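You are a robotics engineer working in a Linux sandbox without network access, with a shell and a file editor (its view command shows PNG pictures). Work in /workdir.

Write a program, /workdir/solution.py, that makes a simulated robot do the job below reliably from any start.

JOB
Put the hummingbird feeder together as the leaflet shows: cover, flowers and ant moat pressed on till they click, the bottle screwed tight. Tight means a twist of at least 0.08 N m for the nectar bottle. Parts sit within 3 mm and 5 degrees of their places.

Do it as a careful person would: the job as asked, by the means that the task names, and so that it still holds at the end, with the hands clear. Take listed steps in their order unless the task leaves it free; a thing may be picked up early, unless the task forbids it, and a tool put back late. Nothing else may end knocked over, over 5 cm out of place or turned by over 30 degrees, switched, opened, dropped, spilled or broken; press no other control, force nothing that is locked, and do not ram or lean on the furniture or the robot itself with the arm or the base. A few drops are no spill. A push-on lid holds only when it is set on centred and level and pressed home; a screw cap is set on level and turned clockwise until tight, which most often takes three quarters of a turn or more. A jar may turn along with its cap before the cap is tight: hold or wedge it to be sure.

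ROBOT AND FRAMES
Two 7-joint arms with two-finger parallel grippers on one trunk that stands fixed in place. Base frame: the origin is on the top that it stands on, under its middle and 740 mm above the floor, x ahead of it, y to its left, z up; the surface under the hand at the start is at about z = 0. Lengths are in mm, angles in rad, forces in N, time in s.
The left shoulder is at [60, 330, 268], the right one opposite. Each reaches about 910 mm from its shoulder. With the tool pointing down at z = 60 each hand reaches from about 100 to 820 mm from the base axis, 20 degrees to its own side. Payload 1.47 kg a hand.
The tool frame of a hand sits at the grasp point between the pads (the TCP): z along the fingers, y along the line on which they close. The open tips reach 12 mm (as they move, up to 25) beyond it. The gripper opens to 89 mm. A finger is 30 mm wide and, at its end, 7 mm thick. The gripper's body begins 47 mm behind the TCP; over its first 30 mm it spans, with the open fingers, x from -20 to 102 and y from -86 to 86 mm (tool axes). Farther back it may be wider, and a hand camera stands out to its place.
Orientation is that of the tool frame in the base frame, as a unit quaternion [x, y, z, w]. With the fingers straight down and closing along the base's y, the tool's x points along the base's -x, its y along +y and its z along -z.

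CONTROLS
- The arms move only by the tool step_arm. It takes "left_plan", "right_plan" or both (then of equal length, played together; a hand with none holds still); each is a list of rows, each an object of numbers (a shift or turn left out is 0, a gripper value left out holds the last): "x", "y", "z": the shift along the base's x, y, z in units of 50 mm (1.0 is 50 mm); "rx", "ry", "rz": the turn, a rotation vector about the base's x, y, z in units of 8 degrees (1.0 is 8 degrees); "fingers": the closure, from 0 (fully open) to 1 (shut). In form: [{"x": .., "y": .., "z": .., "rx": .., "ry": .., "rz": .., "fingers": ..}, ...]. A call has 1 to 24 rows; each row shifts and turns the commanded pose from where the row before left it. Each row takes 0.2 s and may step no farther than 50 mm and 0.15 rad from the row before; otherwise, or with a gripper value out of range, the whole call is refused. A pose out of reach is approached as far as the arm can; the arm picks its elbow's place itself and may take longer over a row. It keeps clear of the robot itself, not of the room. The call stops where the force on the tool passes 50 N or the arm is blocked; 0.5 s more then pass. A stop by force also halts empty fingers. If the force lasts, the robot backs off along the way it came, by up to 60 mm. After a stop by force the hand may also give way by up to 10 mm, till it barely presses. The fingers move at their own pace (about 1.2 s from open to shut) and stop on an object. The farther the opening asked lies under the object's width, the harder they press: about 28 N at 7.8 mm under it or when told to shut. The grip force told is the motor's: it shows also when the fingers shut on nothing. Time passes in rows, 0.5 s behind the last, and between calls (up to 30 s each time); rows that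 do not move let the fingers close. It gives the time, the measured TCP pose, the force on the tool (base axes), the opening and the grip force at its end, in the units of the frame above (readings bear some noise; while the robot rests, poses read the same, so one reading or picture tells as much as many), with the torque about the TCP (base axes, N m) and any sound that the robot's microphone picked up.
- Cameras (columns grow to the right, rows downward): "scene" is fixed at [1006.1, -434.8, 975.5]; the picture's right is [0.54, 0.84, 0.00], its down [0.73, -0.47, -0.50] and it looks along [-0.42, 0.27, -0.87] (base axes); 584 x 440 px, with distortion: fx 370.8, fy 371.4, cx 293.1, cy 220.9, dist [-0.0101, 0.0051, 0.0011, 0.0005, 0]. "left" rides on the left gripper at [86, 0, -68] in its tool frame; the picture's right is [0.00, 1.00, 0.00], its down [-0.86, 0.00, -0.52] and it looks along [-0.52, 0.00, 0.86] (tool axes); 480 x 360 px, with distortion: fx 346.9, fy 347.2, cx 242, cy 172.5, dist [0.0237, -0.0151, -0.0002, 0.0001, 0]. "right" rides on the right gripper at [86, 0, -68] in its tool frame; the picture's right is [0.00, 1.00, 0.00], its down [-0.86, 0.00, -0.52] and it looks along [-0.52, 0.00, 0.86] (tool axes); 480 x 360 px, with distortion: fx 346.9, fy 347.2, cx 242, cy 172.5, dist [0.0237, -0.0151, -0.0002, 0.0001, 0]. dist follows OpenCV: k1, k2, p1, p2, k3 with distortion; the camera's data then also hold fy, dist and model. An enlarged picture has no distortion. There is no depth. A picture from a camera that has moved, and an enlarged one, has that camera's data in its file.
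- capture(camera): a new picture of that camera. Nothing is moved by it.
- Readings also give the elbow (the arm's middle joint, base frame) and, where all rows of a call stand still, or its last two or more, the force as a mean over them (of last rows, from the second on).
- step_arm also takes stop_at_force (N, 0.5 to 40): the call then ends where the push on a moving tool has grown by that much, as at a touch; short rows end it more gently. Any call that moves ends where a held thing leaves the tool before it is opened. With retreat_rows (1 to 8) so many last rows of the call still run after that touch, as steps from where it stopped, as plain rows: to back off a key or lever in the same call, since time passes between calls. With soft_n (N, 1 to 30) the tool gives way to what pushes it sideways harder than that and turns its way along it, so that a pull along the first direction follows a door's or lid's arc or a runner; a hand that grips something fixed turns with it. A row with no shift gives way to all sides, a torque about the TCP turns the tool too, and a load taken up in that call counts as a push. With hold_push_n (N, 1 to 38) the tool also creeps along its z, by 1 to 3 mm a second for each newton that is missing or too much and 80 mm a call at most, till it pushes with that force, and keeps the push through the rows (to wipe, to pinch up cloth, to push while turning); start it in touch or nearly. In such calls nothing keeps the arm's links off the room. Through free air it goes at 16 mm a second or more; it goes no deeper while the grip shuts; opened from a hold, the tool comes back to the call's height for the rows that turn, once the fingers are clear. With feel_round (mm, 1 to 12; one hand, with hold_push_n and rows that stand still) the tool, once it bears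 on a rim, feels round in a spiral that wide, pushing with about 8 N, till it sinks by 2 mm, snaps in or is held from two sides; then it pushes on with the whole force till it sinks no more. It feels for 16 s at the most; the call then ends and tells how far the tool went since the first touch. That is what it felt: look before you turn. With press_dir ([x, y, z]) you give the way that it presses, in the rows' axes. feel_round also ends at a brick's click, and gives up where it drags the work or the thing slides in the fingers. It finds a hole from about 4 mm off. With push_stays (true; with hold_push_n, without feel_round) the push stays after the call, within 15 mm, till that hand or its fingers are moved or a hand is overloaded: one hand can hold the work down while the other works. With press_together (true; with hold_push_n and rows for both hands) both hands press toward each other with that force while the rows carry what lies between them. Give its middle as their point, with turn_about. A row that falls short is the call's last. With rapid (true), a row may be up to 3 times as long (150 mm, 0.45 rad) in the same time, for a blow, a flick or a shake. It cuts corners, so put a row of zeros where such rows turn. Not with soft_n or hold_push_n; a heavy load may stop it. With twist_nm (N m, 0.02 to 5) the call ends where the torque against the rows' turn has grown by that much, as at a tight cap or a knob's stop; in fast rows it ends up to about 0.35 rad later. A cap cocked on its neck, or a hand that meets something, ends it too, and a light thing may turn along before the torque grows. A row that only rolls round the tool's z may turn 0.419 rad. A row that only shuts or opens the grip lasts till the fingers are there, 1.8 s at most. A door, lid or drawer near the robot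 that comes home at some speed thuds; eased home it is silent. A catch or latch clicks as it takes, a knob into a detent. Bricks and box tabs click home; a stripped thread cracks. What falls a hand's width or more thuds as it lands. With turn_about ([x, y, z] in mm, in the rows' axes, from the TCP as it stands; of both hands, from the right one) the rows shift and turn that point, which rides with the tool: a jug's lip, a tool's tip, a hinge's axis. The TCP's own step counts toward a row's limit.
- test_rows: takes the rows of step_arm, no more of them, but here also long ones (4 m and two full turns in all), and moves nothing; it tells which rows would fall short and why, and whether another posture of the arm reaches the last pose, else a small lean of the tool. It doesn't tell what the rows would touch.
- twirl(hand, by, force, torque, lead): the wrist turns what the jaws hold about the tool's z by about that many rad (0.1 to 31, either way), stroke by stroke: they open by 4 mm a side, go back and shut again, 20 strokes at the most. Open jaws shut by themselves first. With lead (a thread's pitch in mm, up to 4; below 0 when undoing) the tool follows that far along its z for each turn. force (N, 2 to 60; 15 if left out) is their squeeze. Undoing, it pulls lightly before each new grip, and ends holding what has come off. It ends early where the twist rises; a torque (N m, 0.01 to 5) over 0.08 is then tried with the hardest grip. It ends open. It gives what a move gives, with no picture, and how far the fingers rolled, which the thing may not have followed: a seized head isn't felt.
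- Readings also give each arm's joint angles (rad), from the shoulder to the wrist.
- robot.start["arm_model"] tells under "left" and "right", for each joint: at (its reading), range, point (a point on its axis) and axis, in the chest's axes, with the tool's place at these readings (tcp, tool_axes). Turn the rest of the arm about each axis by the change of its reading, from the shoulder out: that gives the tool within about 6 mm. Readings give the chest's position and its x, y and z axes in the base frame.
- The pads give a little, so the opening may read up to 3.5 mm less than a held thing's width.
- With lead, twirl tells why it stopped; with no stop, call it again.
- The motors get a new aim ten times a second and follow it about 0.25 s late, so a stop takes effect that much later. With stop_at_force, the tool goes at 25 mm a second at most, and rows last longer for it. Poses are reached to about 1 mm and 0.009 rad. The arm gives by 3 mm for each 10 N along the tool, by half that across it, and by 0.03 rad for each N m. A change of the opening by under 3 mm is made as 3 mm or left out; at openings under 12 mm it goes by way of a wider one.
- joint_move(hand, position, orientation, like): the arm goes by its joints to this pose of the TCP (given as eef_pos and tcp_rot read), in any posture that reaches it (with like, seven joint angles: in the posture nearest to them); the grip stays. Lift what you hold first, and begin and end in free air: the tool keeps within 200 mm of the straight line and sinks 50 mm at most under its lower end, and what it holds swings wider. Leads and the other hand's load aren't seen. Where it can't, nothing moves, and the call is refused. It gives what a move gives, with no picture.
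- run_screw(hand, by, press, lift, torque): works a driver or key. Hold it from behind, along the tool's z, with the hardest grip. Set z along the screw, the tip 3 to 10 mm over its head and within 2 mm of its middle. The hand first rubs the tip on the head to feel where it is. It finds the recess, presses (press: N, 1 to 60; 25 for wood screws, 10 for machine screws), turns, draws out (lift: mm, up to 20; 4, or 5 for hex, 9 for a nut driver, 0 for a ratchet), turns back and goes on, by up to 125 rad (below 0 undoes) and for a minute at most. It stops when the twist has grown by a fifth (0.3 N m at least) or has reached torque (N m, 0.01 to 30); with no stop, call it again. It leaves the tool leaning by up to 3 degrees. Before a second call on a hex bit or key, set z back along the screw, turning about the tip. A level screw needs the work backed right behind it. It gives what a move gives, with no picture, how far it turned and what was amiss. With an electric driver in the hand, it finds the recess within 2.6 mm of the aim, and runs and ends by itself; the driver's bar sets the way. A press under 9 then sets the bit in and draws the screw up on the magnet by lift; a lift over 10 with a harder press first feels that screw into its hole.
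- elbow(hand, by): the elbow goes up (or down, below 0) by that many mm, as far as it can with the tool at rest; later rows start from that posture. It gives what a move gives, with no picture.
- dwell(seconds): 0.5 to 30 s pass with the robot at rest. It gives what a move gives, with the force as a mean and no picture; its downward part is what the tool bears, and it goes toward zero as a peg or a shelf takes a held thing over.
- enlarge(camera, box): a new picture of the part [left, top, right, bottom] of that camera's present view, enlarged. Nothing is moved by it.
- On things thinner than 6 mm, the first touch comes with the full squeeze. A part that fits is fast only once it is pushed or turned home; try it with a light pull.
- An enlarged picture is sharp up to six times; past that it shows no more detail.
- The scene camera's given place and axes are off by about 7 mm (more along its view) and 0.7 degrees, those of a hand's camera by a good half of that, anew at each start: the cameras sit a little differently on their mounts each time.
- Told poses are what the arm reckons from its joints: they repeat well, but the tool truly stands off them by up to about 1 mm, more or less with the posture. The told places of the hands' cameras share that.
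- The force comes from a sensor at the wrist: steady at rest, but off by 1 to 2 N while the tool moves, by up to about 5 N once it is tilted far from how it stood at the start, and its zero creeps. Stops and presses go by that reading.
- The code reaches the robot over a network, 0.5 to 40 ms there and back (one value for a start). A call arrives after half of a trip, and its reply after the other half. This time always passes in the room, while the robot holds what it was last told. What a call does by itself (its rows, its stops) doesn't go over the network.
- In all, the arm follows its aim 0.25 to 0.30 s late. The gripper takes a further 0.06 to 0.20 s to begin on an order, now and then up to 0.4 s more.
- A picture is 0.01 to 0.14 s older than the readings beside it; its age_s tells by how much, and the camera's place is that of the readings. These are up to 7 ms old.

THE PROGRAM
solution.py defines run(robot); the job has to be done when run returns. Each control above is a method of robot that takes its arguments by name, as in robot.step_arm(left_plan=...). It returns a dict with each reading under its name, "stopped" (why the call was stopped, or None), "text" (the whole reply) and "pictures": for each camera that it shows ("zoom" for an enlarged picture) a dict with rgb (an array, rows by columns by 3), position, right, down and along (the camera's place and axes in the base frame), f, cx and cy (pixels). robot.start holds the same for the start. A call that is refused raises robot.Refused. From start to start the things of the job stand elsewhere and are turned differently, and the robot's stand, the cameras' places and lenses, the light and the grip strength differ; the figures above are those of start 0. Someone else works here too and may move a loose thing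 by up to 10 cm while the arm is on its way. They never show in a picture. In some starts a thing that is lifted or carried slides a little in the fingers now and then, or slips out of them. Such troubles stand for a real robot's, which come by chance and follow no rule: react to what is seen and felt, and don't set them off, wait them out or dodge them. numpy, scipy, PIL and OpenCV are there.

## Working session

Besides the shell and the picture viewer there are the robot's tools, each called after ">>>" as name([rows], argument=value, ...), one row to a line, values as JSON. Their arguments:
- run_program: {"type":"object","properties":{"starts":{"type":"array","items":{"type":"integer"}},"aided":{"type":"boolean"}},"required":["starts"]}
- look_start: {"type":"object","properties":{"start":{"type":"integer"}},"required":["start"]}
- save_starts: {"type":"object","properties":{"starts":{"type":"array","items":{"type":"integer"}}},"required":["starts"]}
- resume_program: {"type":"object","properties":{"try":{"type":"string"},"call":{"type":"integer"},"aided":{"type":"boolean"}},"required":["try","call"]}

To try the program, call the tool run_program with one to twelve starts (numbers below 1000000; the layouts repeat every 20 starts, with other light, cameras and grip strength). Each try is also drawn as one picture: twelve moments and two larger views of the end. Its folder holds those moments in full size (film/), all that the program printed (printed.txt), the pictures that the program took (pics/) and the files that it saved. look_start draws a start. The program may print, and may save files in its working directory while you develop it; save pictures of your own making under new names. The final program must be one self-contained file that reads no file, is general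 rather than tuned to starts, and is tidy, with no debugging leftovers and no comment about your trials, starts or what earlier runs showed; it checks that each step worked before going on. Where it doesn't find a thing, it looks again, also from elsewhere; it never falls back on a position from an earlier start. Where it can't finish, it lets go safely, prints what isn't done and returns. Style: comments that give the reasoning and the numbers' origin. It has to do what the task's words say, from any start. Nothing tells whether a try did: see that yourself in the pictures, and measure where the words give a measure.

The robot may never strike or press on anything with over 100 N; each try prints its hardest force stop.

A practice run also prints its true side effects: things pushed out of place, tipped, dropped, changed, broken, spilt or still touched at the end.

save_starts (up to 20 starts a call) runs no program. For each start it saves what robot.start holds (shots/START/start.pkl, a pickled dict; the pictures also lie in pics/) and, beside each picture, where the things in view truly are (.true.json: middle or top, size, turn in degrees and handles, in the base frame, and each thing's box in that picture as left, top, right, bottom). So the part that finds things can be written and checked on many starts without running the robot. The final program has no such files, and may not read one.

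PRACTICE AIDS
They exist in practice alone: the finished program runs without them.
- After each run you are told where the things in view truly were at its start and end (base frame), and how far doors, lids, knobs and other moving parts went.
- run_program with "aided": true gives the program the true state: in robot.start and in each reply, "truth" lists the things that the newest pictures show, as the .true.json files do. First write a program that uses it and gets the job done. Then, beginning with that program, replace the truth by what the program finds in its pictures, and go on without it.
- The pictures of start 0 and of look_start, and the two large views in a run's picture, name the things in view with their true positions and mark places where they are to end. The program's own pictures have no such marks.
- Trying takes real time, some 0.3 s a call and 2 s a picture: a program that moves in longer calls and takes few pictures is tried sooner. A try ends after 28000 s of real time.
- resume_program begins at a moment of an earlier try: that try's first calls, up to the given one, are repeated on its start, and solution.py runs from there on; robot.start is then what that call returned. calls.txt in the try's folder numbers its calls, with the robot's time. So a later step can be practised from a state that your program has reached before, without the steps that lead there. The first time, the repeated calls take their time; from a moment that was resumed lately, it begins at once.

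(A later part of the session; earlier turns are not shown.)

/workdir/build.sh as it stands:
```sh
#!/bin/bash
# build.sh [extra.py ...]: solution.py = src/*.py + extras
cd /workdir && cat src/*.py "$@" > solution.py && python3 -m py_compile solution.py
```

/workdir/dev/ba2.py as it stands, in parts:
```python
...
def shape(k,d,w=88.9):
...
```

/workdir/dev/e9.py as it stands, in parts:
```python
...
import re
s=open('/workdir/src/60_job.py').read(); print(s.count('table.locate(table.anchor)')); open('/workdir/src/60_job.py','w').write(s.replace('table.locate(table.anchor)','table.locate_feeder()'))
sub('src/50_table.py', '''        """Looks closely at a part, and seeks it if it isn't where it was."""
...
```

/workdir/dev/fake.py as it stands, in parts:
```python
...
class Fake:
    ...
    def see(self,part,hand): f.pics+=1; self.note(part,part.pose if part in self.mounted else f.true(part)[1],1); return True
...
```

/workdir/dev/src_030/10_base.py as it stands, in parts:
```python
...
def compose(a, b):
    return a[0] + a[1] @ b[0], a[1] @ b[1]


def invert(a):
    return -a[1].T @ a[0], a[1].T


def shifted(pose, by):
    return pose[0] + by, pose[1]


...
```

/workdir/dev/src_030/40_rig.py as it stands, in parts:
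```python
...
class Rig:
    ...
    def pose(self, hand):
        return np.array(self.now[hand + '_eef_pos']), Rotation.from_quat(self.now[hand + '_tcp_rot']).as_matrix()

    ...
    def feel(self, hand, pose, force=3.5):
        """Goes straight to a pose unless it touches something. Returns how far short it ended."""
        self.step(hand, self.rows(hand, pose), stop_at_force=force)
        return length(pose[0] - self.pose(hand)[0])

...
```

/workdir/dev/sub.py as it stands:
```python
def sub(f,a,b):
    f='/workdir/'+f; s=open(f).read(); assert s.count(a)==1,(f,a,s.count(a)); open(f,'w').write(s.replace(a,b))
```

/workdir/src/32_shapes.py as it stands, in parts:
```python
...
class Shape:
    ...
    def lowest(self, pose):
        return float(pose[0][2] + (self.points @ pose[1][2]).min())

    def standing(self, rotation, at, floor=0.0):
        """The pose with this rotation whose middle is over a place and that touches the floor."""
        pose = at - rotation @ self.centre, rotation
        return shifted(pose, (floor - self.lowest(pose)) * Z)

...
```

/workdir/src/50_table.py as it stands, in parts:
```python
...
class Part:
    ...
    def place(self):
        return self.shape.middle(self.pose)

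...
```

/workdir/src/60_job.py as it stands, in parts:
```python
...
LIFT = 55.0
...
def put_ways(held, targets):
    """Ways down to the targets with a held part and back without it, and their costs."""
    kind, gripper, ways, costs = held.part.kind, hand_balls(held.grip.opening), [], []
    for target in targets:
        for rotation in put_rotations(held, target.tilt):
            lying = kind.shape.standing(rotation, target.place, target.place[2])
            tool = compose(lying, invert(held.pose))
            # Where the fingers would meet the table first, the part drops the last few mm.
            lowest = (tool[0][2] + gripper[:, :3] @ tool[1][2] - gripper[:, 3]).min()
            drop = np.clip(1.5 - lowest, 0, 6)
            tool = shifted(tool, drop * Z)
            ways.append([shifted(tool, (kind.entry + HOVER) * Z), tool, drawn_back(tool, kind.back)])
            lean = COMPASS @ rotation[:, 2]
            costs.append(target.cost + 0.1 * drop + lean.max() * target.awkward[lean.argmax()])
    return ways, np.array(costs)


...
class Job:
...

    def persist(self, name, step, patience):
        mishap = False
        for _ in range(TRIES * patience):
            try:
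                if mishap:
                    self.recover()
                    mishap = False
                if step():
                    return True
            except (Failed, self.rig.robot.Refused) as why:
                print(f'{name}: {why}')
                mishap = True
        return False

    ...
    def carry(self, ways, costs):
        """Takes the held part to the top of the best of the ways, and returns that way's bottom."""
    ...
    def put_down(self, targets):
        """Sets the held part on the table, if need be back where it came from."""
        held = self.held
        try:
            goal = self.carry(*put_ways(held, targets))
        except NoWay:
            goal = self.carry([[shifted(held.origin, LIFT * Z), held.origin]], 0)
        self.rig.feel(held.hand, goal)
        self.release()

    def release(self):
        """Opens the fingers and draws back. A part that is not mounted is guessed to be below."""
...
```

```bash
cd /workdir && cat exp/dev.py && cat dev/fake.py && cat dev/fall.sh && cat dev/vw.py && cat dev/lg.sh
```

```text
# ---- development layer: logs and overlays only
CAP = 900
def _dev():
    import os, sys, time, pickle, resource, traceback, builtins
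    np.set_printoptions(precision=1, suppress=True, linewidth=250)
    G = globals(); log = open('log.txt', 'w'); st = dict(t=0, n=0, truth=[], k=0, fit=None); os.makedirs('ov', exist_ok=True); store = open('views.pkl', 'wb')
    def P(*a): builtins.print('%5.1f' % st['t'], *a, file=log, flush=True)
    def pr(*a): P('PRINT', *a); builtins.print('%.0f' % st['t'], *a)
    G['print'] = pr
    def wrap(cls, name):
        def deco(f):
            old = getattr(cls, name) if cls else G[name]
            new = lambda *a, **k: f(old, *a, **k)
            setattr(cls, name, new) if cls else G.__setitem__(name, new)
        return deco
    def where():
        f, names = sys._getframe(3), []
        while f and len(names) < 3:
            if f.f_code.co_name not in ('<lambda>', '_', 'step', '<genexpr>'): names.append(f.f_code.co_name)
            f = f.f_back
        return '<'.join(names)
    def keep(v):
        if not hasattr(v, 'id'):
            v.id = st['k'] = st['k'] + 1
            d = {k: x for k, x in v.__dict__.items() if k not in ('logs', 'colours', 'robot_mask', 'rgb')}; d['png'] = cv2.imencode('.png', v.rgb)[1]; d['truth'] = st['truth']; d['t'] = st['t']; d['where'] = where()
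            pickle.dump(('view', d), store); store.flush()
        return v
    def overlay(view, shape, pose, name, text):
        im = np.ascontiguousarray(view.rgb[:, :, ::-1]).copy(); im[view.robot_mask > 0] = im[view.robot_mask > 0] * 0.75 + (40, 10, 0)
        loc = contour(shape, pose, view, 5)[0]; W = pose[0] + loc @ pose[1].T
        for u, ok in zip(view.project(W), view.shows(W)):
            if abs(u).max() < 3000: cv2.circle(im, tuple(np.round(u * 8).astype(int).tolist()), 8, (0, 255, 0) if ok else (255, 0, 0), -1, shift=3)
        cv2.putText(im, text, (4, 20), 0, .6, (0, 255, 255), 2); cv2.imwrite('ov/%03d_%s.jpg' % (view.id, name), im)
        pickle.dump(('fit', dict(id=view.id, name=name, pose=pose, text=text, mask=np.packbits(view.robot_mask))), store); store.flush()
    def against(part, pose):
        c = part.shape.middle(pose); L = [t for t in st['truth'] if part.name in t['name']]
        if not L: return ''
        t = min(L, key=lambda t: length(t['centre'] - c)); return 'err %s tilt %s' % (c - t['centre'], t['tilt'])
    @wrap(Rig, 'call')
    def _(old, self, control, **k):
        try: r = old(self, control, **k)
        except self.robot.Refused as e: P('REFUSED', control, where(), str(e)[:200]); raise
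        st['t'] = r.get('time_s', st['t']); st['n'] += 1; st['truth'] = r.get('truth') or st['truth']
        if st['t'] > CAP: raise SystemError('time cap')
        if control == 'dwell': P('dwell', r['left_force'], r['right_force']); return r
        if control in ('capture', 'enlarge'):
            if r.get('heard'): P('HEARD', r['heard'])
            return r
        h = k.get('hand') or [x for x in k if 'plan' in x][0][:-5]; at, R = self.pose(h)
        extra = '|'.join(l for l in r['text'].split('\n') if not l.startswith(('left_', 'right_', 'chest', 'time_s', 'truth', 'stopped')) and 'joints allow' not in l)[:200]
        P('  #%d' % st['n'], where(), h[0], at, 'tilt %.0f' % np.degrees(angle_between(R[:, 2], -Z)), 'F', np.array(r[h + '_force']), 'Tz', self.twist(h), 'w', self.width(h), 'q7 %.2f' % self.spin(h), k.get('hold_push_n', ''), ('STOP ' + r['stopped'][:110]) if r['stopped'] else '', extra)
        return r
    @wrap(Rig, 'view_of')
    def _(old, *a): return keep(old(*a))
    @wrap(Rig, 'calibrate')
    def _(old, self, hand):
        b = self.calibration[hand]; old(self, hand)
        if b != self.calibration[hand]: P('calib', hand, self.correction[hand][0], '%.2f' % self.calibration[hand])
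    @wrap(Table, 'accept')
    def _(old, self, part, pose, share, view):
        w = where().split('<')[0]; w = sys._getframe(2).f_code.co_name
        P('SEE', w, part.name, 'v%d' % view.id, part.shape.middle(pose), 'tilt %.1f' % np.degrees(tilt_of(pose)), 'low %.1f' % part.shape.lowest(pose), 'share %.2f' % share, against(part, pose), 'LOW' if share <= part.kind.enough else '')
        overlay(view, part.shape, pose, w + '_' + part.name, '%.0fs %s %.2f' % (st['t'], w, share)); return old(self, part, pose, share, view)
    @wrap(None, 'fit')
    def _(old, shape, pose, views, *a, **k):
        r = old(shape, pose, views, *a, **k); st['fit'] = ((st['fit'] or [])[-1:] + [(r, views[-1])]); return r
    @wrap(None, 'measure_held')
    def _(old, shape, b, v):
        r, share = old(shape, b, v); part = sys._getframe(2).f_locals['held'].part; pose = compose(v.tool, r)
        P('HAND', part.name, 'v%d' % v.id, 'd', shape.middle(r) - shape.middle(b), np.degrees(turn_between(b[1], r[1])), 'share %.2f' % share, against(part, pose), 'LOW' if share < .5 else '')
        pickle.dump(('fit', dict(id=v.id, name='guess_' + part.name, pose=b, text='')), store)
        overlay(v, shape, pose, 'hand_' + part.name, '%.0fs hand %.2f' % (st['t'], share)); return r, share
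    @wrap(Table, 'spot')
    def _(old, self, views, parts, *a):
        old(self, views, parts, *a)
        for p in parts: P('SPOT', p.name, p.pose and p.place, 'v%d' % views[-1].id)
        if len(parts) > 1: P('leaflet', None if self.leaflet is None else self.leaflet.round().tolist(), 'tall', len(self.rig.obstacles['tall']))
    @wrap(Table, 'refine_board')
    def _(old, self, *a): r = old(self, *a); P('BOARD', self.board.place, '%.0f' % np.degrees(azimuth(self.board.pose[1][:, 0]))); return r
    @wrap(Job, 'plan')
    def _(old, self, part, targets):
        t0 = time.process_time(); r = old(self, part, targets)
        P('PLAN', part.name, r and (r[0], 'grip %d' % part.kind.grips.index(r[1]), r[2].place, r[2].tilt, r[2].seat is not None), 'cpu %.1f' % (time.process_time() - t0)); return r
    @wrap(Job, 'run')
    def _(old, self):
        try: old(self)
        except Exception: P(traceback.format_exc()); raise
        finally: P('END cpu %.0f' % time.process_time(), 'MB', resource.getrusage(0).ru_maxrss // 1024)
_dev()
# dry run on a kinematic stand-in with oracle vision: python3 fake.py 0,1,2 [seed] [-v]
import os; os.environ['OMP_NUM_THREADS']='1'; os.environ['OPENBLAS_NUM_THREADS']='1'
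from data import *
import time, json, traceback
LAY=pickle.load(open('/workdir/dev/layouts.pkl','rb')); V='-v' in sys.argv
class Dummy:
    def __init__(s): s.tool=None
    def shows(s,p): return np.ones(len(p))
    def pixels_per_mm(s,p): return 1
class Fake:
    class Refused(Exception): pass
    def __init__(s,i,seed):
        s.start=pickle.load(open(f'/workdir/shots/{i}/start.pkl','rb')); rng=s.rng=np.random.default_rng(seed*100+i)
        s.q={h:np.array(s.start[h+'_joint angles']) for h in HANDS}; s.w={h:89. for h in HANDS}; s.t=0; s.n=0; s.pics=0; s.things=[]; s.ev=[]; s.turned=0; s.carried=None
        for name,c,size,yaw,tilt in LAY[i]:
            c=np.array(c,float)
            if 'leaflet' in name:
                if i==3:
                    f='/workdir/dev/tall3.pkl'
                    if not os.path.exists(f):
                        D=load('006_start3')[3]; C=corrections(D); W=[mk(v,C[v['camera']]) for v in D['views'] if v['tag'][:4]=='pair' and v['camera']!='scene']
                        pickle.dump(REAL_TALL(list(zip(W[::2],W[1::2]))),open(f,'wb'))
                    s.tall=pickle.load(open(f,'rb')); continue
                a=heading(yaw); b=np.cross(Z,a); b=b*np.sign(b@(c-np.r_[LAY[i][0][1]])); c[2]=0
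                co=np.array([c-215*a-100*b,c+215*a-100*b,c+215*a+75*b+270*Z,c-215*a+75*b+270*Z]); s.tall=co,leaflet_columns(co); continue
            k=[k for k in KINDS if k in name or k[:6] in name][0]; K=KINDS[k]
            if k=='bottle': R=leaning(np.pi/2,[yaw+np.pi*(seed%2)])[0]
            elif tilt: R=leaning(np.radians(tilt),[rng.uniform(0,6.3)])[0]
            else: R=turn(yaw*Z)
            s.things.append([K,K.shape.standing(R,c,12 if k=='flower' and c[2]>20 else 0),None])
        while sum(t[0].name=='flower' for t in s.things)<4:
            c=np.array([t[1][0] for t in s.things if t[0].name=='flower'][0])+np.r_[rng.uniform(-120,120,2),0]; c[2]=0
            if ball_gaps(c[None,None],0,np.vstack([t[0].shape.columns(t[1])[:,[0,1,3,2]]*(1,1,0,1) for t in s.things]+[[(0,0,0,60),(60,330,0,70),(60,-330,0,70)]]))[0]>17:
                s.things.append([KINDS['flower'],FLOWER.standing(leaning(rng.choice([0,.72,2.16]),[rng.uniform(0,6.3)])[0],c),None])
        if not any(t[0].name=='moat' for t in s.things): s.things.append([KINDS['moat'],(vec(250,0,0),np.eye(3)),None]); s.ev.append('(moat made up)')
    def true(s,part):
        for t in s.things:
            if t[2] is part: return t
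        for t in s.things:
            if t[2] is None and t[0] is part.kind: t[2]=part; return t
    def rep(s,**kw):
        r=dict(dict(stopped=None,text='',time_s=round(s.t,1)),**kw); s.n+=1
        for h in HANDS:
            p,R=tool_at(h,s.q[h]); r.update({h+'_eef_pos':p,h+'_tcp_rot':Rotation.from_matrix(R).as_quat(),h+'_joint angles':s.q[h],h+'_gripper_width':s.w[h],h+'_force':[0,0,0],h+'_wrist_torque':[0,0,.2*(s.turned>13 and s.w[h]<60)]})
        return r
    def dwell(s,seconds): s.t+=seconds; return s.rep(left_force=[0,0,0],right_force=[0,0,0])
    def joint_move(s,hand,position,orientation,like): s.t+=1+abs(s.q[hand]-like).max(); s.q[hand]=np.array(like); return s.rep()
    def step_arm(s,**kw):
        job=s.job; heard=None; stopped=None
        stack=[x[0].f_code.co_name for x in traceback.walk_stack(sys._getframe())]
        if 'press' in stack:
            k=[k for k in kw if 'plan' in k][0]; s.t+=.8; down=kw[k][0]['z']<0; s.pushes=(getattr(s,'pushes',0)+1)*down
            return s.rep(heard='snap' if s.pushes==5 and not (s.carried and s.carried[0][0].name=='moat') else None)
        if 'nudge' in stack and kw.get('stop_at_force')==8:
            k=[k for k in kw if 'plan' in k][0]; t=s.true(sys._getframe(5).f_locals['flower']); by=sum(vec(r['x'],r['y'],0) for r in kw[k])*50*7/8; t[1]=shifted(t[1],by); s.ev.append('NUDGE')
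        if 'shove' in stack and kw.get('stop_at_force')==8: s.ev.append('SHOVE')
        if 'stop_at_force' in kw and sys._getframe(4).f_code.co_name=='tamp':
            k=[k for k in kw if 'plan' in k][0]; kw[k]=kw[k]+[{'z':.1}]
        for h in HANDS:
            for row in kw.get(h+'_plan',[]):
                if 'fingers' in row:
                    w=89*(1-row['fingers']); p,R=tool_at(h,s.q[h])
                    if w<1:
                        t=min(s.things,key=lambda t:min([length(compose(t[1],g)[0]-p) for G in t[0].grips for g in G.poses]+[999]))
                        d,G=min([(length(compose(t[1],g)[0]-p),G.width) for G in t[0].grips for g in G.poses])
                        if job.table.bottle in job.table.mounted and job.table.bottle not in job.home: w=54
                        elif d<2: w=G; s.carried=(t,compose(invert((p,R)),t[1]))
                    elif s.carried:
                        t,rel=s.carried; s.carried=None; pose=compose((p,R),rel)
                        if t[2] not in job.table.mounted:
                            tl=tilt_of(pose)
                            if t[0].name=='flower' and tl>.1: pose=FLOWER.standing(leaning(.72 if tl<1.5 else 2.16,[azimuth(-pose[1][:,2])])[0],FLOWER.middle(pose))
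                            else: pose=t[0].shape.standing(pose[1],t[0].shape.middle(pose))
                        t[1]=pose
                    s.t+=abs(s.w[h]-w)/74+.2; s.w[h]=w; continue
                g=lambda *k:np.array([row.get(x,0) for x in k],float)
                p,R=tool_at(h,s.q[h]); p=p+50*g('x','y','z'); R=turn(np.radians(8*g('rx','ry','rz')))@R
                q,ok=solve_joints(h,p[None],R[None],s.q[h][None])
                if not ok[0] and (abs(tool_at(h,q[0])[0]-p).max()>1 or abs(q[0]-s.q[h]).max()>1): s.ev.append('SHORT')
                else: s.q[h]=q[0]
                s.t+=max(.2,length(g('x','y','z'))*2*('stop_at_force' in kw))
                if 'hold_push_n' in kw and 'rz' in row:
                    s.turned-=np.radians(8*row['rz'])
                    if s.turned>13 and 'twist_nm' in kw: stopped='twist'; break
        s.t+=.5; return s.rep(heard=heard,stopped=stopped)
REAL_TALL=S.tall_things
def patch(f):
    def pic(*a): f.pics+=1; return Dummy()
    S.Rig.capture=S.Rig.close_up=pic; S.Rig.calibrate=lambda *a:None
    S.tall_things=lambda pairs:f.tall
    def spot(self,views,parts,bounds=None):
        for p in parts:
            t=f.true(p)
            if t: c=p.shape.middle(t[1]); self.guess(p,c+np.r_[f.rng.normal(0,4,2),0],t[1][1] if p.name in('board','bottle') else np.eye(3)); self.standing_room.append(c[:2])
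    S.Table.spot=spot
    S.Table.refine_board=lambda self,*a:self.note(self.board,f.true(self.board)[1],1) or True
    def see(self,part,hand): f.pics+=1; self.note(part,part.pose if part in self.mounted else f.true(part)[1],1); return True
    S.Table.identify=S.Table.confirm=see
    S.Table.track=lambda self,*a:bool(pic())
    S.Job.look_in_hand=lambda self:pic() and 1.
    def plan(self,part,targets):
        t0=time.process_time(); r=PLAN(self,part,targets); dt=time.process_time()-t0
        if r: g=r[1]; f.ev.append(f"{part.name[:3]}{'>' if r[2].seat is not None else '~'}{r[0][0]}{np.degrees(angle_between(-g.poses[0][1][:,2],Z)):.0f}"+(f'/{r[2].tilt}'+'R'*(g.cost>=4) if r[2].seat is None else '')+(f'[{dt:.0f}s]' if dt>3 else ''))
        else: f.ev.append(f'{part.name[:3]}X'+(f'[{dt:.0f}s]' if dt>3 else ''))
        return r
    S.Job.plan=plan; S.print=lambda *a:f.ev.append('"'+' '.join(map(str,a))+'"')
PLAN=S.Job.plan
if __name__=='__main__':
  for i in (range(20) if sys.argv[1]=='all' else map(int,sys.argv[1].split(','))):
    f=Fake(i,int(sys.argv[2])); patch(f); t0=time.process_time(); f.job=S.Job(f)
    try: f.job.run()
    except Exception: traceback.print_exc()
    ev=[e for k,e in enumerate(f.ev) if e not in f.ev[:k] or 'flo' in e[:3] and 'X' not in e]
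    print(i,f't={f.t:.0f} calls={f.n} pics={f.pics} cpu={time.process_time()-t0:.0f} site={f.job.table.frame[0][:2].round()}',*ev,flush=True)
#!/bin/bash
# fall.sh seed: the fake on all layouts
cd /workdir/dev; python3 -c "import data"; (timeout 570 python3 fake.py 0,1,2,3,4,5,6,7,8,9 $1 > /tmp/a.txt 2>&1 &) ; sleep 2; timeout 560 python3 fake.py 10,11,12,13,14,15,16,17,18,19 $1 > /tmp/b.txt 2>&1; while pgrep -f "fake.py 0,1" >/dev/null; do sleep 1; done; cat /tmp/a.txt /tmp/b.txt | sed 's/"The feeder is assembled."/OK/; s/calls=[0-9]* pics=[0-9]* //' | cut -c1-330
"""loads views.pkl of a run into View objects of the present source"""
import pickle, glob, types, numpy as np, cv2, sys
np.set_printoptions(precision=2, suppress=True, linewidth=200)
S = types.ModuleType('S'); sys.modules['S'] = S
exec(compile(''.join(open(f).read() for f in sorted(glob.glob('/workdir/src/*.py'))), 'S', 'exec'), S.__dict__)
def load(run):
    views, fits = {}, []
    with open(f'/workdir/runs/{run}/views.pkl', 'rb') as f:
        while True:
            try: k, d = pickle.load(f)
            except Exception: break
            if k == 'view': views[d['id']] = d
            else: fits.append(d)
    return views, fits
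def view(d, correction=None):
    v = S.View.__new__(S.View); v.__dict__.update(d); v.rgb = cv2.imdecode(d['png'], 1)
    if correction is not None: v.at, v.axes = S.compose(v.told, correction)
    v.colours = {}
    if not hasattr(v, 'far'): v.far = np.inf
    return v
def draw(v, shape=None, pose=None, text='', mask=True):
    im = np.ascontiguousarray(v.rgb[:, :, ::-1]).copy()
    if mask: im[v.robot_mask > 0] = im[v.robot_mask > 0] * 0.75 + (40, 10, 0)
    if shape is not None:
        loc = S.contour(shape, pose, v, 5)[0]; W = pose[0] + loc @ pose[1].T
        for u, ok in zip(v.project(W), v.shows(W)):
            if abs(u).max() < 3000: cv2.circle(im, tuple(np.round(u * 8).astype(int).tolist()), 8, (0, 255, 0) if ok else (255, 0, 0), -1, shift=3)
    cv2.putText(im, text, (4, 20), 0, .6, (0, 255, 255), 2)
    return im
def mont(ims, cols, out='/workdir/v/a.png', w=480):
    ims = [cv2.resize(i, (w, w * 3 // 4), interpolation=cv2.INTER_AREA) for i in ims]
    while len(ims) % cols: ims.append(np.zeros_like(ims[0]))
    cv2.imwrite(out, np.vstack([np.hstack(ims[i:i + cols]) for i in range(0, len(ims), cols)]))
def joints_of(d,hand):
    from scipy.optimize import least_squares
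    rng=np.random.default_rng(0)
    for _ in range(60):
        r=least_squares(lambda q:(S.robot_balls(hand,q,89)[:27,:3]-d['balls'][hand][:27,:3]).ravel(),rng.uniform(S.JOINT_LOW,S.JOINT_HIGH),bounds=(S.JOINT_LOW-.2,S.JOINT_HIGH+.2))
        if r.cost<1: return r.x
def survey_views(V):
    return [view(d) for i,d in V.items() if d['t']<70 and d['far']==np.inf and abs(d['focal'][0]-347)<15][:16]
#!/bin/bash
# lg.sh run from to [width]
awk -v a=$2 -v b=$3 '$1+0>=a && $1+0<=b' /workdir/runs/$1/log.txt | sed 's/  */ /g; s/\[ /[/g; s/STOP stopped.*hand): the force on the tool changed.*/TOUCH/; s/ Tz [-0-9.]*//; s/array//' | cut -c1-${4:-140}
```

```bash
cd /workdir && ls runs | tail -40 && grep -c . runs/030_start*/log.txt && grep -h "track" runs/030_start*/log.txt | head -80 | cut -c1-170
```

```text
026_start12
026_start14
026_start15
026_start16
026_start17
026_start2
026_start3
026_start4
026_start5
026_start9
027_start20
027_start23
027_start26
027_start27
027_start28
027_start30
027_start31
027_start32
027_start33
027_start36
027_start38
027_start39
029_start0
029_start1
029_start14
029_start2
029_start5
029_start9
030_start28
030_start32
030_start40
030_start41
030_start42
030_start43
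030_start44
030_start45
030_start48
030_start49
030_start52
030_start56
runs/030_start28/log.txt:476
runs/030_start32/log.txt:452
runs/030_start40/log.txt:109
runs/030_start41/log.txt:396
runs/030_start42/log.txt:433
runs/030_start43/log.txt:295
runs/030_start44/log.txt:334
runs/030_start45/log.txt:287
runs/030_start48/log.txt:345
runs/030_start49/log.txt:323
runs/030_start52/log.txt:339
runs/030_start56/log.txt:373
```

```bash
cd /workdir && for r in runs/030_start* runs/027_start*; do echo "== $r: $(grep -h 'SEE follow' $r/log.txt | awk '{for(i=1;i<=NF;i++) if($i=="share") s=$(i+1); printf "%s:%s%s ", substr($4,1,3), s, ($NF=="LOW"?"!":"")}')"; done | cut -c1-250
```

```text
== runs/030_start28: bas:1.00 rin:1.00 cov:0.91 cov:0.89 cov:0.94 cov:0.94 cov:0.89 cov:0.88 cov:0.76 bot:0.71 
== runs/030_start32: bas:1.00 rin:1.00 cov:1.00 cov:1.00 cov:0.96 cov:0.98 cov:0.00! cov:0.92 cov:0.00! cov:0.80 bot:0.96 
== runs/030_start40: bas:0.85 
== runs/030_start41: bas:0.81 rin:0.68 cov:0.99 cov:1.00 cov:1.00 cov:0.98 cov:1.00 cov:0.96 cov:0.93 bot:0.90 cov:0.91 bot:0.82 cov:0.92 bot:0.87 cov:0.95 bot:0.81 cov:0.93 bot:0.85 cov:0.98 bot:0.87 
== runs/030_start42: bas:0.12! bas:1.00 bas:0.97 bas:1.00 bas:0.84 bas:0.77 rin:0.48! cov:0.99 cov:0.98 cov:1.00 cov:0.99 cov:0.00! cov:0.00! cov:0.89 cov:0.64 bot:0.92 
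== runs/030_start43: bas:1.00 rin:0.72 cov:0.99 cov:0.99 cov:1.00 cov:0.92 cov:1.00 cov:0.96 cov:0.98 bot:0.93 
== runs/030_start44: bas:1.00 rin:1.00 cov:1.00 cov:1.00 cov:1.00 cov:0.99 cov:0.44! cov:0.93 cov:0.99 bot:0.96 cov:0.93 bot:0.98 
== runs/030_start45: bas:1.00 rin:0.36! cov:0.99 cov:0.99 cov:1.00 cov:1.00 cov:1.00 cov:0.94 cov:0.76 bot:0.88 
== runs/030_start48: bas:1.00 rin:1.00 cov:0.98 cov:1.00 cov:1.00 cov:0.99 cov:0.87 cov:0.90 cov:0.93 bot:0.93 
== runs/030_start49: bas:1.00 rin:1.00 cov:1.00 cov:0.99 cov:1.00 cov:0.96 cov:0.32! cov:0.95 cov:0.93 bot:0.91 
== runs/030_start52: bas:0.85 rin:1.00 cov:1.00 cov:1.00 cov:0.98 cov:1.00 cov:0.51! cov:0.98 cov:0.79 bot:0.96 
== runs/030_start56: bas:0.72 rin:0.54! cov:0.98 cov:1.00 cov:0.96 cov:1.00 cov:0.91 cov:0.85 cov:0.91 bot:1.00 cov:0.91 bot:0.99 
== runs/027_start20: bas:0.80 rin:0.00! cov:1.00 cov:0.98 cov:1.00 cov:1.00 cov:1.00 cov:0.85 cov:0.92 bot:0.88 
== runs/027_start23: bas:0.94 rin:0.97 cov:1.00 cov:0.97 cov:1.00 cov:0.99 cov:1.00 cov:0.99 cov:0.96 bot:0.91 
== runs/027_start26: bas:1.00 rin:0.93 cov:1.00 cov:0.99 cov:0.98 cov:0.94 cov:0.94 cov:0.86 cov:0.84 cov:0.89 cov:0.83 cov:0.87 cov:0.98 cov:0.88 cov:0.85 bot:0.85 
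== runs/027_start27: bas:0.97 rin:1.00 cov:0.99 cov:0.99 cov:0.99 cov:1.00 cov:1.00 cov:0.96 cov:0.84 bot:0.87 
== runs/027_start28: bas:1.00 rin:1.00 cov:0.91 cov:1.00 cov:0.98 cov:0.97 
== runs/027_start30: bas:0.99 rin:1.00 cov:1.00 cov:0.97 cov:0.95 cov:0.96 cov:0.00! cov:0.89 cov:0.89 bot:0.90 
== runs/027_start31: bas:1.00 rin:0.60 cov:0.98 cov:0.98 cov:1.00 cov:0.99 cov:0.98 cov:0.94 cov:0.90 bot:0.95 
== runs/027_start32: bas:1.00 rin:1.00 cov:0.99 cov:1.00 cov:1.00 
== runs/027_start33: bas:1.00 rin:1.00 cov:0.99 cov:1.00 cov:1.00 cov:1.00 cov:0.39! cov:0.85 cov:0.68 bot:0.91 
== runs/027_start36: bas:0.88 bas:0.88 rin:1.00 cov:1.00 cov:0.98 cov:1.00 cov:0.98 cov:0.98 cov:0.84 cov:0.94 bot:0.95 
== runs/027_start38: bas:0.98 rin:1.00 cov:0.98 cov:1.00 cov:1.00 cov:0.96 cov:0.80 cov:0.52! cov:0.95 cov:0.93 bot:0.96 cov:0.91 bot:0.99 
== runs/027_start39: bas:0.98 rin:0.40! cov:1.00 cov:1.00 cov:0.96 cov:0.97 cov:0.52! cov:0.87 cov:0.91 bot:0.99 
```

```bash
cd /workdir && grep -h "PRINT" runs/0{17,26,27,30}_start*/log.txt | sed 's/^ *[0-9.]* PRINT //' | sed 's/[0-9.]\+/N/g' | sort | uniq -c | sort -rn | cut -c1-200; for f in runs/0{17,26,27,30}_start*/log.txt; do grep -B3 "slipped out" $f | sed "s|^|${f:5:12} |" | cut -c1-190; done
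```

```text
     40 The feeder is assembledN
     34 the flowers: no hand can take the flower where it lies
     30 the flowers: the fingers met something on their way to the flower
     15 the flowers: the left hand finds no way there
     13 the flowers: no hand gets at the flower
      8 clearing the hands: the left hand finds no way there
      7 the cover: no hand gets at the cover
      6 the bottle: the right arm was stopped: stopped (right hand): the arm was blocked (forearm on something outside); the commanded pose is now the measured one
      5 the flowers: no camera gets a view of that place
      4 the flowers: the flower is no longer as it was
      4 the cover: the right arm was stopped: stopped (right hand): the held thing left the tool; the commanded pose is now the measured one
      4 Not done: the flowers, the bottle, the ant moat
      3 the bottle: the bottle is not in the fingers as it should be
      2 the ring: the ring is no longer as it was
      2 the ring: the basin is no longer as it was
      2 the cover: the right hand finds no way there
      2 the bottle: the right arm was stopped: stopped (right hand): the arm was blocked (upper arm on something outside); the commanded pose is now the measured one
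      2 the bottle: the left arm was stopped: stopped (left hand): the held thing left the tool; the commanded pose is now the measured one
      1 the ring: the fingers missed the ring
      1 the ring: the fingers met something on their way to the ring
      1 the ring: the fingers met something on their way to the basin
      1 the flowers: the right arm was stopped: stopped (right hand): the held thing left the tool; the commanded pose is now the measured one
      1 the flowers: the flower is not in the fingers as it should be
      1 the flowers: the flower has shifted out of this grip's reach
      1 the flowers: the flower does not click
      1 the flowers: the feeder was not where it had been
      1 the cover: the fingers missed the cover
      1 the cover: the fingers met something on their way to the cover
      1 the cover: the cover slipped out
      1 the cover: the cover is no longer as it was
      1 the bottle: the bottle does not go in
      1 the ant moat: the right arm was stopped: stopped (right hand): the force on the tool passed its limit at N N (the readings are from after the stop); the commanded pose is now the measured one
      1 the ant moat: the moat is no longer as it was
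      1 the ant moat: the moat has shifted out of this grip's reach
      1 the ant moat: the moat does not go in
      1 the ant moat: the left hand finds no way there
      1 the ant moat: the left arm was stopped: stopped in row N (left hand): the held thing left the tool; the commanded pose is now the measured one
      1 the ant moat: the left arm was stopped: stopped (left hand): the force on the tool passed its limit at N N (the readings are from after the stop); the commanded pose is now the measured one
      1 the ant moat: the cover is nowhere to be seen
      1 the ant moat: no camera gets a view of that place
      1 clearing the hands: the right arm was stopped: stopped (right hand): the arm was blocked (forearm on something outside); the commanded pose is now the measured one
      1 Not done: the cover, the flowers, the bottle, the ant moat
      1 Not done: the bottle, the ant moat
      1 Not done: the ant moat
027_start39/ 118.8   #102 fingers<pick<bring l [ 406.  -249.8   39.3] tilt 0 F [0.1 0.6 0.1] Tz 0.01 w 38.7 q7 1.82   
027_start39/ 120.0   #103 line<lift<pick l [ 406.3 -250.1   94.6] tilt 0 F [0.4 0.5 0.1] Tz 0.0 w 14.7 q7 1.83  STOP stopped in row 2 (left hand): the held thing left the tool; the commanded
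027_start39/ 120.8   #104 line<lift<pick l [ 406.1 -250.2   94.1] tilt 0 F [ 0.2  0.5 -0.1] Tz 0.0 w 0.0 q7 1.82   
027_start39/ 120.8 PRINT the cover: the cover slipped out
```

```bash
cd /workdir && for f in runs/0{16,17,26,27,30}_start*/log.txt; do grep -B2 -A0 "STOP.*left the tool" $f | grep -v "^--" | sed "s|^|${f:5:11} |; s/  */ /g; s/STOP.*left the tool.*/LEFT/" | cut -c1-130; done | awk 'length>20' | head -70
```

```text
016_start0/ 710.0 #513 push<press<tamp r [469.9 -48.3 212.9] tilt 1 F [-5.6 -4. 30.9] Tz 0.0 w 42.0 q7 0.07 32 
016_start0/ 711.4 #514 push<press<tamp r [470.2 -47.5 210.7] tilt 1 F [-5.9 -5.1 33.4] Tz -0.01 w 47.9 q7 0.07 38 heard: snap
016_start0/ 712.5 #515 push<press<tamp r [468.1 -47.3 212.8] tilt 0 F [ 0.1 -0.5 0. ] Tz 0.0 w 44.1 q7 0.07 1.5 LEFT
016_start5/ 451.7 #411 leg<reach<aim r [368.3 -66.7 172.9] tilt 17 F [ 1.1 0.9 10.8] Tz 0.04 w 51.9 q7 -1.20 
016_start5/ 451.7 SEE identify bottle v156 [357.8 -30. 27.2] tilt 89.3 low -0.0 share 0.29 err [ -7.2 -16. -17.8] tilt 118 LOW
016_start5/ 452.9 #413 leg<reach<survey r [368.3 -66.3 167.9] tilt 16 F [-0.3 0.2 1.6] Tz -0.02 w 50.5 q7 -1.18 LEFT
016_start6/ 111.5 #100 line<lift<pick l [ 172.8 -177.8 96.3] tilt 23 F [-0.6 0.1 -1. ] Tz 0.0 w 38.8 q7 -1.20 
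016_start6/ 111.5 HAND cover v37 d [ 0. -0.1 0.1] [ 0. 0.2 -0.3] shares ['0.99', '0.99'] err [ 0.5 0.5 -1.3] tilt 0
016_start6/ 113.2 #102 leg<reach<carry l [336.7 3.3 113.5] tilt 22 F [ 5.9 6.6 -0.1] Tz 0.02 w 0.0 q7 -1.07 LEFT
016_start6/ 360.4 #305 push<press<tamp l [355.7 236. 212.4] tilt 0 F [-1.6 1. 18.5] Tz -0.04 w 42.0 q7 0.95 19 
016_start6/ 362.0 #306 push<press<tamp l [355.9 235.6 210.8] tilt 0 F [-5.8 1.3 24.9] Tz -0.01 w 44.4 q7 0.95 26 heard: snap
016_start6/ 363.2 #307 push<press<tamp l [354.3 236.3 212. ] tilt 0 F [0.4 0. 0.1] Tz -0.02 w 44.0 q7 0.95 1.5 LEFT
017_start11 396.0 #313 push<press<tamp r [423.2 141.4 211.8] tilt 1 F [-3.9 -5.4 29.9] Tz -0.01 w 42.8 q7 -2.22 32 
017_start11 397.6 #314 push<press<tamp r [423.7 142.1 208. ] tilt 1 F [-5.4 -7.9 33.4] Tz -0.03 w 53.2 q7 -2.22 38 heard: snap
017_start11 398.8 #315 push<press<tamp r [423.7 139.5 211.7] tilt 0 F [0.1 0.3 0.1] Tz 0.0 w 43.9 q7 -2.22 1.5 LEFT
017_start15 94.7 #87 line<lift<pick r [ 233.6 -439. 97.6] tilt 23 F [ 0.4 0.1 -0.9] Tz 0.0 w 37.5 q7 -0.18 
017_start15 94.7 HAND cover v34 d [ 0.6 -0. 0.1] [ 0.1 0.2 -0.2] share 0.99 err [-1. -0.2 -0.3] tilt 0 
017_start15 96.9 #89 leg<reach<carry r [320. -91.4 112.1] tilt 22 F [ 0.2 2.8 -0.8] Tz 0.12 w 0.0 q7 0.33 LEFT
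017_start15 115.0 #104 line<lift<pick r [ 347.1 -151.1 94.1] tilt 0 F [ 0.2 0.1 -0.5] Tz 0.0 w 38.9 q7 2.19 
017_start15 115.0 HAND cover v39 d [-0.3 -0.1 0.3] [ 0.1 0.1 -0.2] share 0.99 err [-1.6 0.1 -1. ] tilt 0 
017_start15 117.0 #106 leg<reach<carry r [231.4 31.6 103.1] tilt 0 F [ 0.1 0. -0.1] Tz 0.0 w 0.0 q7 2.30 LEFT
017_start15 449.0 #361 push<press<tamp l [244. 22. 212.1] tilt 1 F [-2.6 5.2 34.9] Tz -0.02 w 40.0 q7 0.02 38 heard: snap, pop
017_start15 450.6 #362 push<press<tamp l [242.7 23.7 212.5] tilt 1 F [ 2.5 -1.7 10.8] Tz -0.01 w 40.5 q7 0.02 1.5 
017_start15 451.5 #363 line<tamp<click_in l [239.5 29.5 237.5] tilt 0 F [ 0.2 -0.1 -0.2] Tz 0.0 w 44.0 q7 0.02 LEFT
017_start16 319.9 REFUSED joint_move leg<reach<carry it found no way there; nothing moved
017_start16 319.9 REFUSED joint_move leg<leg<reach it found no way there; nothing moved
017_start16 321.1 #227 leg<leg<leg r [209.1 122.1 170. ] tilt 39 F [-0.7 -1.2 0.1] Tz -0.04 w 0.0 q7 -1.17 LEFT
017_start17 371.2 #302 push<press<tamp l [367. 166.1 212.9] tilt 1 F [-5.9 4.1 30.7] Tz 0.0 w 42.2 q7 0.02 32 
017_start17 372.9 #303 push<press<tamp l [368. 165.7 209.9] tilt 1 F [-7. 5.1 34.4] Tz -0.02 w 49.9 q7 0.02 38 heard: snap, pop
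017_start17 374.0 #304 push<press<tamp l [365.1 166.9 212.3] tilt 0 F [-0.1 0. 0.3] Tz 0.0 w 44.2 q7 0.02 1.5 LEFT
026_start15 260.6 #221 line<lift<pick l [324.4 344.7 96.2] tilt 15 F [ 0.3 0. -0.4] Tz -0.02 w 53.2 q7 -1.55 
026_start15 260.6 HAND bottle v63 d [-0.7 -0.1 0.6] [ 0. 0.2 -0.2] share 0.97 err [ 0.2 0. -0.4] tilt 90 
026_start15 262.4 #223 leg<reach<carry l [420.7 139.1 149.7] tilt 14 F [ 0.2 -0.3 0.4] Tz 0.0 w 20.0 q7 -1.24 LEFT
027_start39 98.1 #88 line<lift<pick r [ 401.6 -244.3 93.8] tilt 0 F [0. 0. 0.2] Tz 0.01 w 38.4 q7 0.00 
027_start39 98.1 HAND cover v33 d [-0.3 -0.1 11.2] [-0.2 0.3 -0.3] share 1.00 err [ 1.8 1.1 37.7] tilt 5 
027_start39 99.1 #90 leg<reach<carry r [ 402. -244.3 94. ] tilt 0 F [ 0.1 -0.2 -0.2] Tz 0.01 w 0.0 q7 0.00 LEFT
027_start39 117.1 #101 feel<pick<bring l [ 406.2 -249.7 38.5] tilt 0 F [0.3 0.5 0. ] Tz 0.0 w 49.9 q7 1.82 
027_start39 118.8 #102 fingers<pick<bring l [ 406. -249.8 39.3] tilt 0 F [0.1 0.6 0.1] Tz 0.01 w 38.7 q7 1.82 
027_start39 120.0 #103 line<lift<pick l [ 406.3 -250.1 94.6] tilt 0 F [0.4 0.5 0.1] Tz 0.0 w 14.7 q7 1.83 LEFT
030_start41 90.5 #75 line<lift<pick r [863.8 -13.8 96.8] tilt 57 F [-0.3 -0.3 -0.1] Tz 0.07 w 37.6 q7 0.56 
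030_start41 90.5 HAND cover v32 d [-0.2 -0.1 -1.1] [ 0.1 -0.5 0.1] share 0.99 err [1.3 0.7 1.2] tilt 0 
030_start41 93.2 #77 joint_move<leg<reach r [695.2 -39.7 219.4] tilt 27 F [-0.3 0.4 0.9] Tz 0.03 w 0.0 q7 1.38 LEFT
030_start48 237.9 HAND bottle v65 d [-1. -0.1 1.7] [ 0. 0.7 -0. ] share 0.97 err [-0.2 -0.5 -1.3] tilt 90 
030_start48 239.1 #218 joint_move<leg<reach l [853.7 293.6 130.9] tilt 25 F [-0.4 -0.5 -0.1] Tz 0.03 w 52.8 q7 -0.93 
030_start48 241.8 #219 joint_move<leg<reach l [722.8 198.1 114.3] tilt 25 F [-0.4 -1.2 0.3] Tz 0.05 w 14.8 q7 0.64 LEFT
```

```bash
cd /workdir && cat dev/sub.py && cat dev/data.py | head -30 && PYTHONPATH=dev python3 - <<'EOF'
from sub import sub
sub('src/60_job.py', '''            lying = kind.shape.standing(rotation, target.place, target.place[2])
            tool = compose(lying, invert(held.pose))
''', '''            resting = kind.shape.standing(rotation, target.place, target.place[2])
            tool = compose(resting, invert(held.pose))
''')
sub('src/60_job.py', '''        """Sets the held part on the table, if need be back where it came from."""
        held = self.held
        try:
            goal = self.carry(*put_ways(held, targets))
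        except NoWay:
            goal = self.carry([[shifted(held.origin, LIFT * Z), held.origin]], 0)
        self.rig.feel(held.hand, goal)
        self.release()
''', '''        """Sets the held part on the table: at a target, else where it came from, else right below."""
        held, goal = self.held, None
        for ways, costs in (put_ways(held, targets), ([[shifted(held.origin, LIFT * Z), held.origin]], 0)):
            with suppress(NoWay):
                goal = goal or self.carry(ways, costs)
        tool = self.rig.pose(held.hand)
        below = shifted(tool, -held.part.shape.lowest(compose(tool, held.pose)) * Z)
        self.rig.feel(held.hand, goal or below)
        self.release()
''')
sub('src/60_job.py', '''    def persist(self, name, step, patience):
        mishap = False
''', '''    def persist(self, name, step, patience):
        """Calls a step till it is done. A fit or a plan that breaks down is one more mishap."""
        mishap = False
''')
sub('src/60_job.py', '''            except (Failed, self.rig.robot.Refused) as why:
''', '''            except (Failed, self.rig.robot.Refused, ValueError, IndexError, cv2.error) as why:
''')
sub('dev/fake.py', 'def see(self,part,hand):', 'def see(self,part,hand,*a):')
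EOF
./build.sh && dev/fall.sh 1
```

```text
def sub(f,a,b):
    f='/workdir/'+f; s=open(f).read(); assert s.count(a)==1,(f,a,s.count(a)); open(f,'w').write(s.replace(a,b))
import pickle, glob, sys, numpy as np, cv2
sys.path.insert(0,'/workdir'); from mont import mont
np.set_printoptions(precision=2,suppress=True,linewidth=170)
def load(pat='006_*'):
    return {int(f.split('start')[1].split('/')[0]):pickle.load(open(f,'rb')) for f in sorted(glob.glob(f'/workdir/runs/{pat}/data.pkl'))}
import builtins
def lib():
    src=''.join(open(f).read() for f in sorted(glob.glob('/workdir/src/*.py')))
    open('/tmp/sol.py','w').write(src); sys.path.insert(0,'/tmp'); import sol; return sol
S=lib(); globals().update({k:v for k,v in vars(S).items() if not k.startswith('__')})
def mk(v,corr=None):
    at,ax=v['told']
    pic=dict(rgb=v['rgb'],position=at,right=ax[:,0],down=ax[:,1],along=ax[:,2],f=v['focal'][0],fy=v['focal'][1],cx=v['middle'][0],cy=v['middle'][1],dist=v.get('dist',0))
    balls={h:robot_balls(h,v['joints'][h],89) for h in HANDS} if 'joints' in v else v['balls']
    w=View(pic,v['camera'],corr or NO_CORRECTION,balls,v['tool'] and compose(invert(v['tool']),v['told']),v['width']); w.tag=v.get('tag'); w.thing=v.get('thing'); return w
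def draw(view,shape,pose,text='',k=2,gamma=1):
    im=cv2.resize((255*(view.rgb[:,:,::-1]/255.)**gamma).astype('u1'),None,fx=k,fy=k,interpolation=cv2.INTER_CUBIC)
    loc,n,kind=contour(shape,pose,view,4); P=pose[0]+loc@pose[1].T
    for u,ok in zip(view.project(P),view.shows(P)): cv2.circle(im,tuple(np.round((u*k+(k-1)/2)*8).astype(int).tolist()),6,(0,255,0) if ok else (255,0,0),-1,shift=3)
    cv2.putText(im,text,(4,22),0,.7,(0,255,255),2); return im
def corrections(D):
    C={'scene':NO_CORRECTION}
    for h in HANDS:
        F=[mk(v) for v in D['views'] if v['tag']=='finger' and v['camera']==h]
        for w in F: w.robot_mask=np.zeros(w.rgb.shape[:2],'u1')
        pose,sc=fit(fingers_shape(F[0].width),F[0].tool,F,(4,4,4,.005,.005,.005),(7,6,4,3,2,1,.6),F[0].tool[1])
        C[h]=compose(compose(invert(F[0].told),F[0].tool),compose(invert(pose),F[0].told))
    return C
0 t=454 cpu=19 site=[460. -60.] bas~r0/0.0 rin>r0 cov>r40 flo>l14 flo>l14 floX flo~l124/NoneR flo~r124/None flo~r88/0.9 flo~r124/None flo>r29 flo~l88/0.9 flo>l14 botX bot~l112/None bot>l46 moa>l0 OK
1 t=322 cpu=8 site=[ 450. -144.] rin>r0 cov>r57 flo>r14 flo>r14 flo>r29 flo>r14 bot>l60 moa>l0 OK
2 t=314 cpu=5 site=[235. -60.] bas~r0/0.0 rin>r0 cov>l0 flo>l14 flo>l14 flo>l14 flo>l14 bot>l60 moa>l0 OK
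3 t=353 cpu=14 site=[ 385. -225.] bas~r0/0.0 rin>r0 cov>r23 flo>l14 flo>l14 flo>l14 flo>l43 botX bot~l90/NoneR bot>l46 moa>l0 OK
4 t=322 cpu=7 site=[370. 180.] bas~r0/0.0 rin>r0 cov>r0 flo>r29 flo>l14 flo>l14 flo>l14 botX bot~l90/None bot>l60 moa>l0 OK
5 t=327 cpu=7 site=[205. 150.] bas~r0/0.0 rin>r0 cov>r23 flo>l29 flo>l14 flo>l14 flo>l14 botX bot~l69/None bot>l46 moa>l0 OK
6 t=297 cpu=6 site=[340. 240.] bas~l0/0.0 rin>l0 cov>l23 flo>l29 flo>l14 flo>l14 flo>l14 bot>l60 moa>l0 OK
7 t=309 cpu=7 site=[253. 237.] rin>r0 cov>r0 flo>l14 flo>l14 flo>l29 flo>l29 botX bot~l90/None bot>l60 moa>l0 OK
8 t=305 cpu=5 site=[476. -63.] rin>l0 cov>l0 floX flo~l88/0.9 flo>l14 flo>l29 flo>l14 flo>l14 bot>l46 moa>l23 OK
9 t=308 cpu=6 site=[340. 165.] bas~r0/0.0 rin>r0 cov>l0 flo>l29 flo>l14 flo>l14 flo>l14 bot>l46 moa>l0 OK
10 t=296 cpu=6 site=[413. 233.] rin>l0 cov>l0 flo>l14 flo>l14 flo>l14 flo>l14 botX bot~l90/None bot>l60 moa>l0 OK
11 t=297 cpu=8 site=[422. 135.] rin>r0 cov>r0 flo>r14 flo>r14 flo>r14 flo>l14 bot>l46 moa>r0 OK
12 t=361 cpu=13 site=[ 325. -225.] bas~r0/0.0 rin>r0 cov>r0 floX flo~l14/0R flo>l14 flo~l29/0R flo>l14 flo>l14 flo>l14 bot>r46 "the bottle: the right hand finds no way there" bot>r60 moa>l23 OK
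13 t=388 cpu=11 site=[325. 225.] bas~l0/0.0 rin>l0 cov>l0 flo>l14 flo>l14 floX flo~l98/NoneR flo>l14 flo~r88/0.9 flo>r14 botX bot~l90/None bot>l60 moa>r23 OK
14 t=325 cpu=7 site=[295. 195.] bas~r0/0.0 rin>r0 cov>r0 flo>l14 flo>l14 flo>l14 flo>l14 botX bot~l69/None bot>l60 moa>l23 OK
15 t=369 cpu=9 site=[235.  30.] bas~r0/0.0 rin>r0 cov>r23 flo>r14 floX flo~l98/NoneR flo>l14 flo>l14 flo~l88/0.9 flo>l14 botX bot~l69/None bot>l46 moa>l0 OK
16 t=380 cpu=33 site=[385.  75.] bas~r0/0.0 rin>r0 cov>r57 flo>l14 flo>l14 flo>l14 flo>l14 botX bot~r112/None bot~r90/None bot>r46 moa>r0 OK
17 t=307 cpu=6 site=[340. 165.] bas~r0/0.0 rin>r0 cov>r0 flo>l14 flo>l43 flo>l14 flo>l29 bot>l60 moa>l0 OK
18 t=334 cpu=7 site=[500. -70.] rin>r0 cov>r57 flo>r14 flo>r14 flo>r14 flo>l14 botX bot~r90/None bot>r60 moa>r0 OK
19 t=336 cpu=7 site=[325. 195.] bas~r0/0.0 rin>r0 cov>r0 flo>l14 flo>l14 flo>l14 flo>l14 botX bot~l90/None bot>l60 moa>l0 OK
```

```bash
cd /workdir && cp -r src dev/src_031 && ./build.sh exp/dev.py
```

```text
(no output)
```

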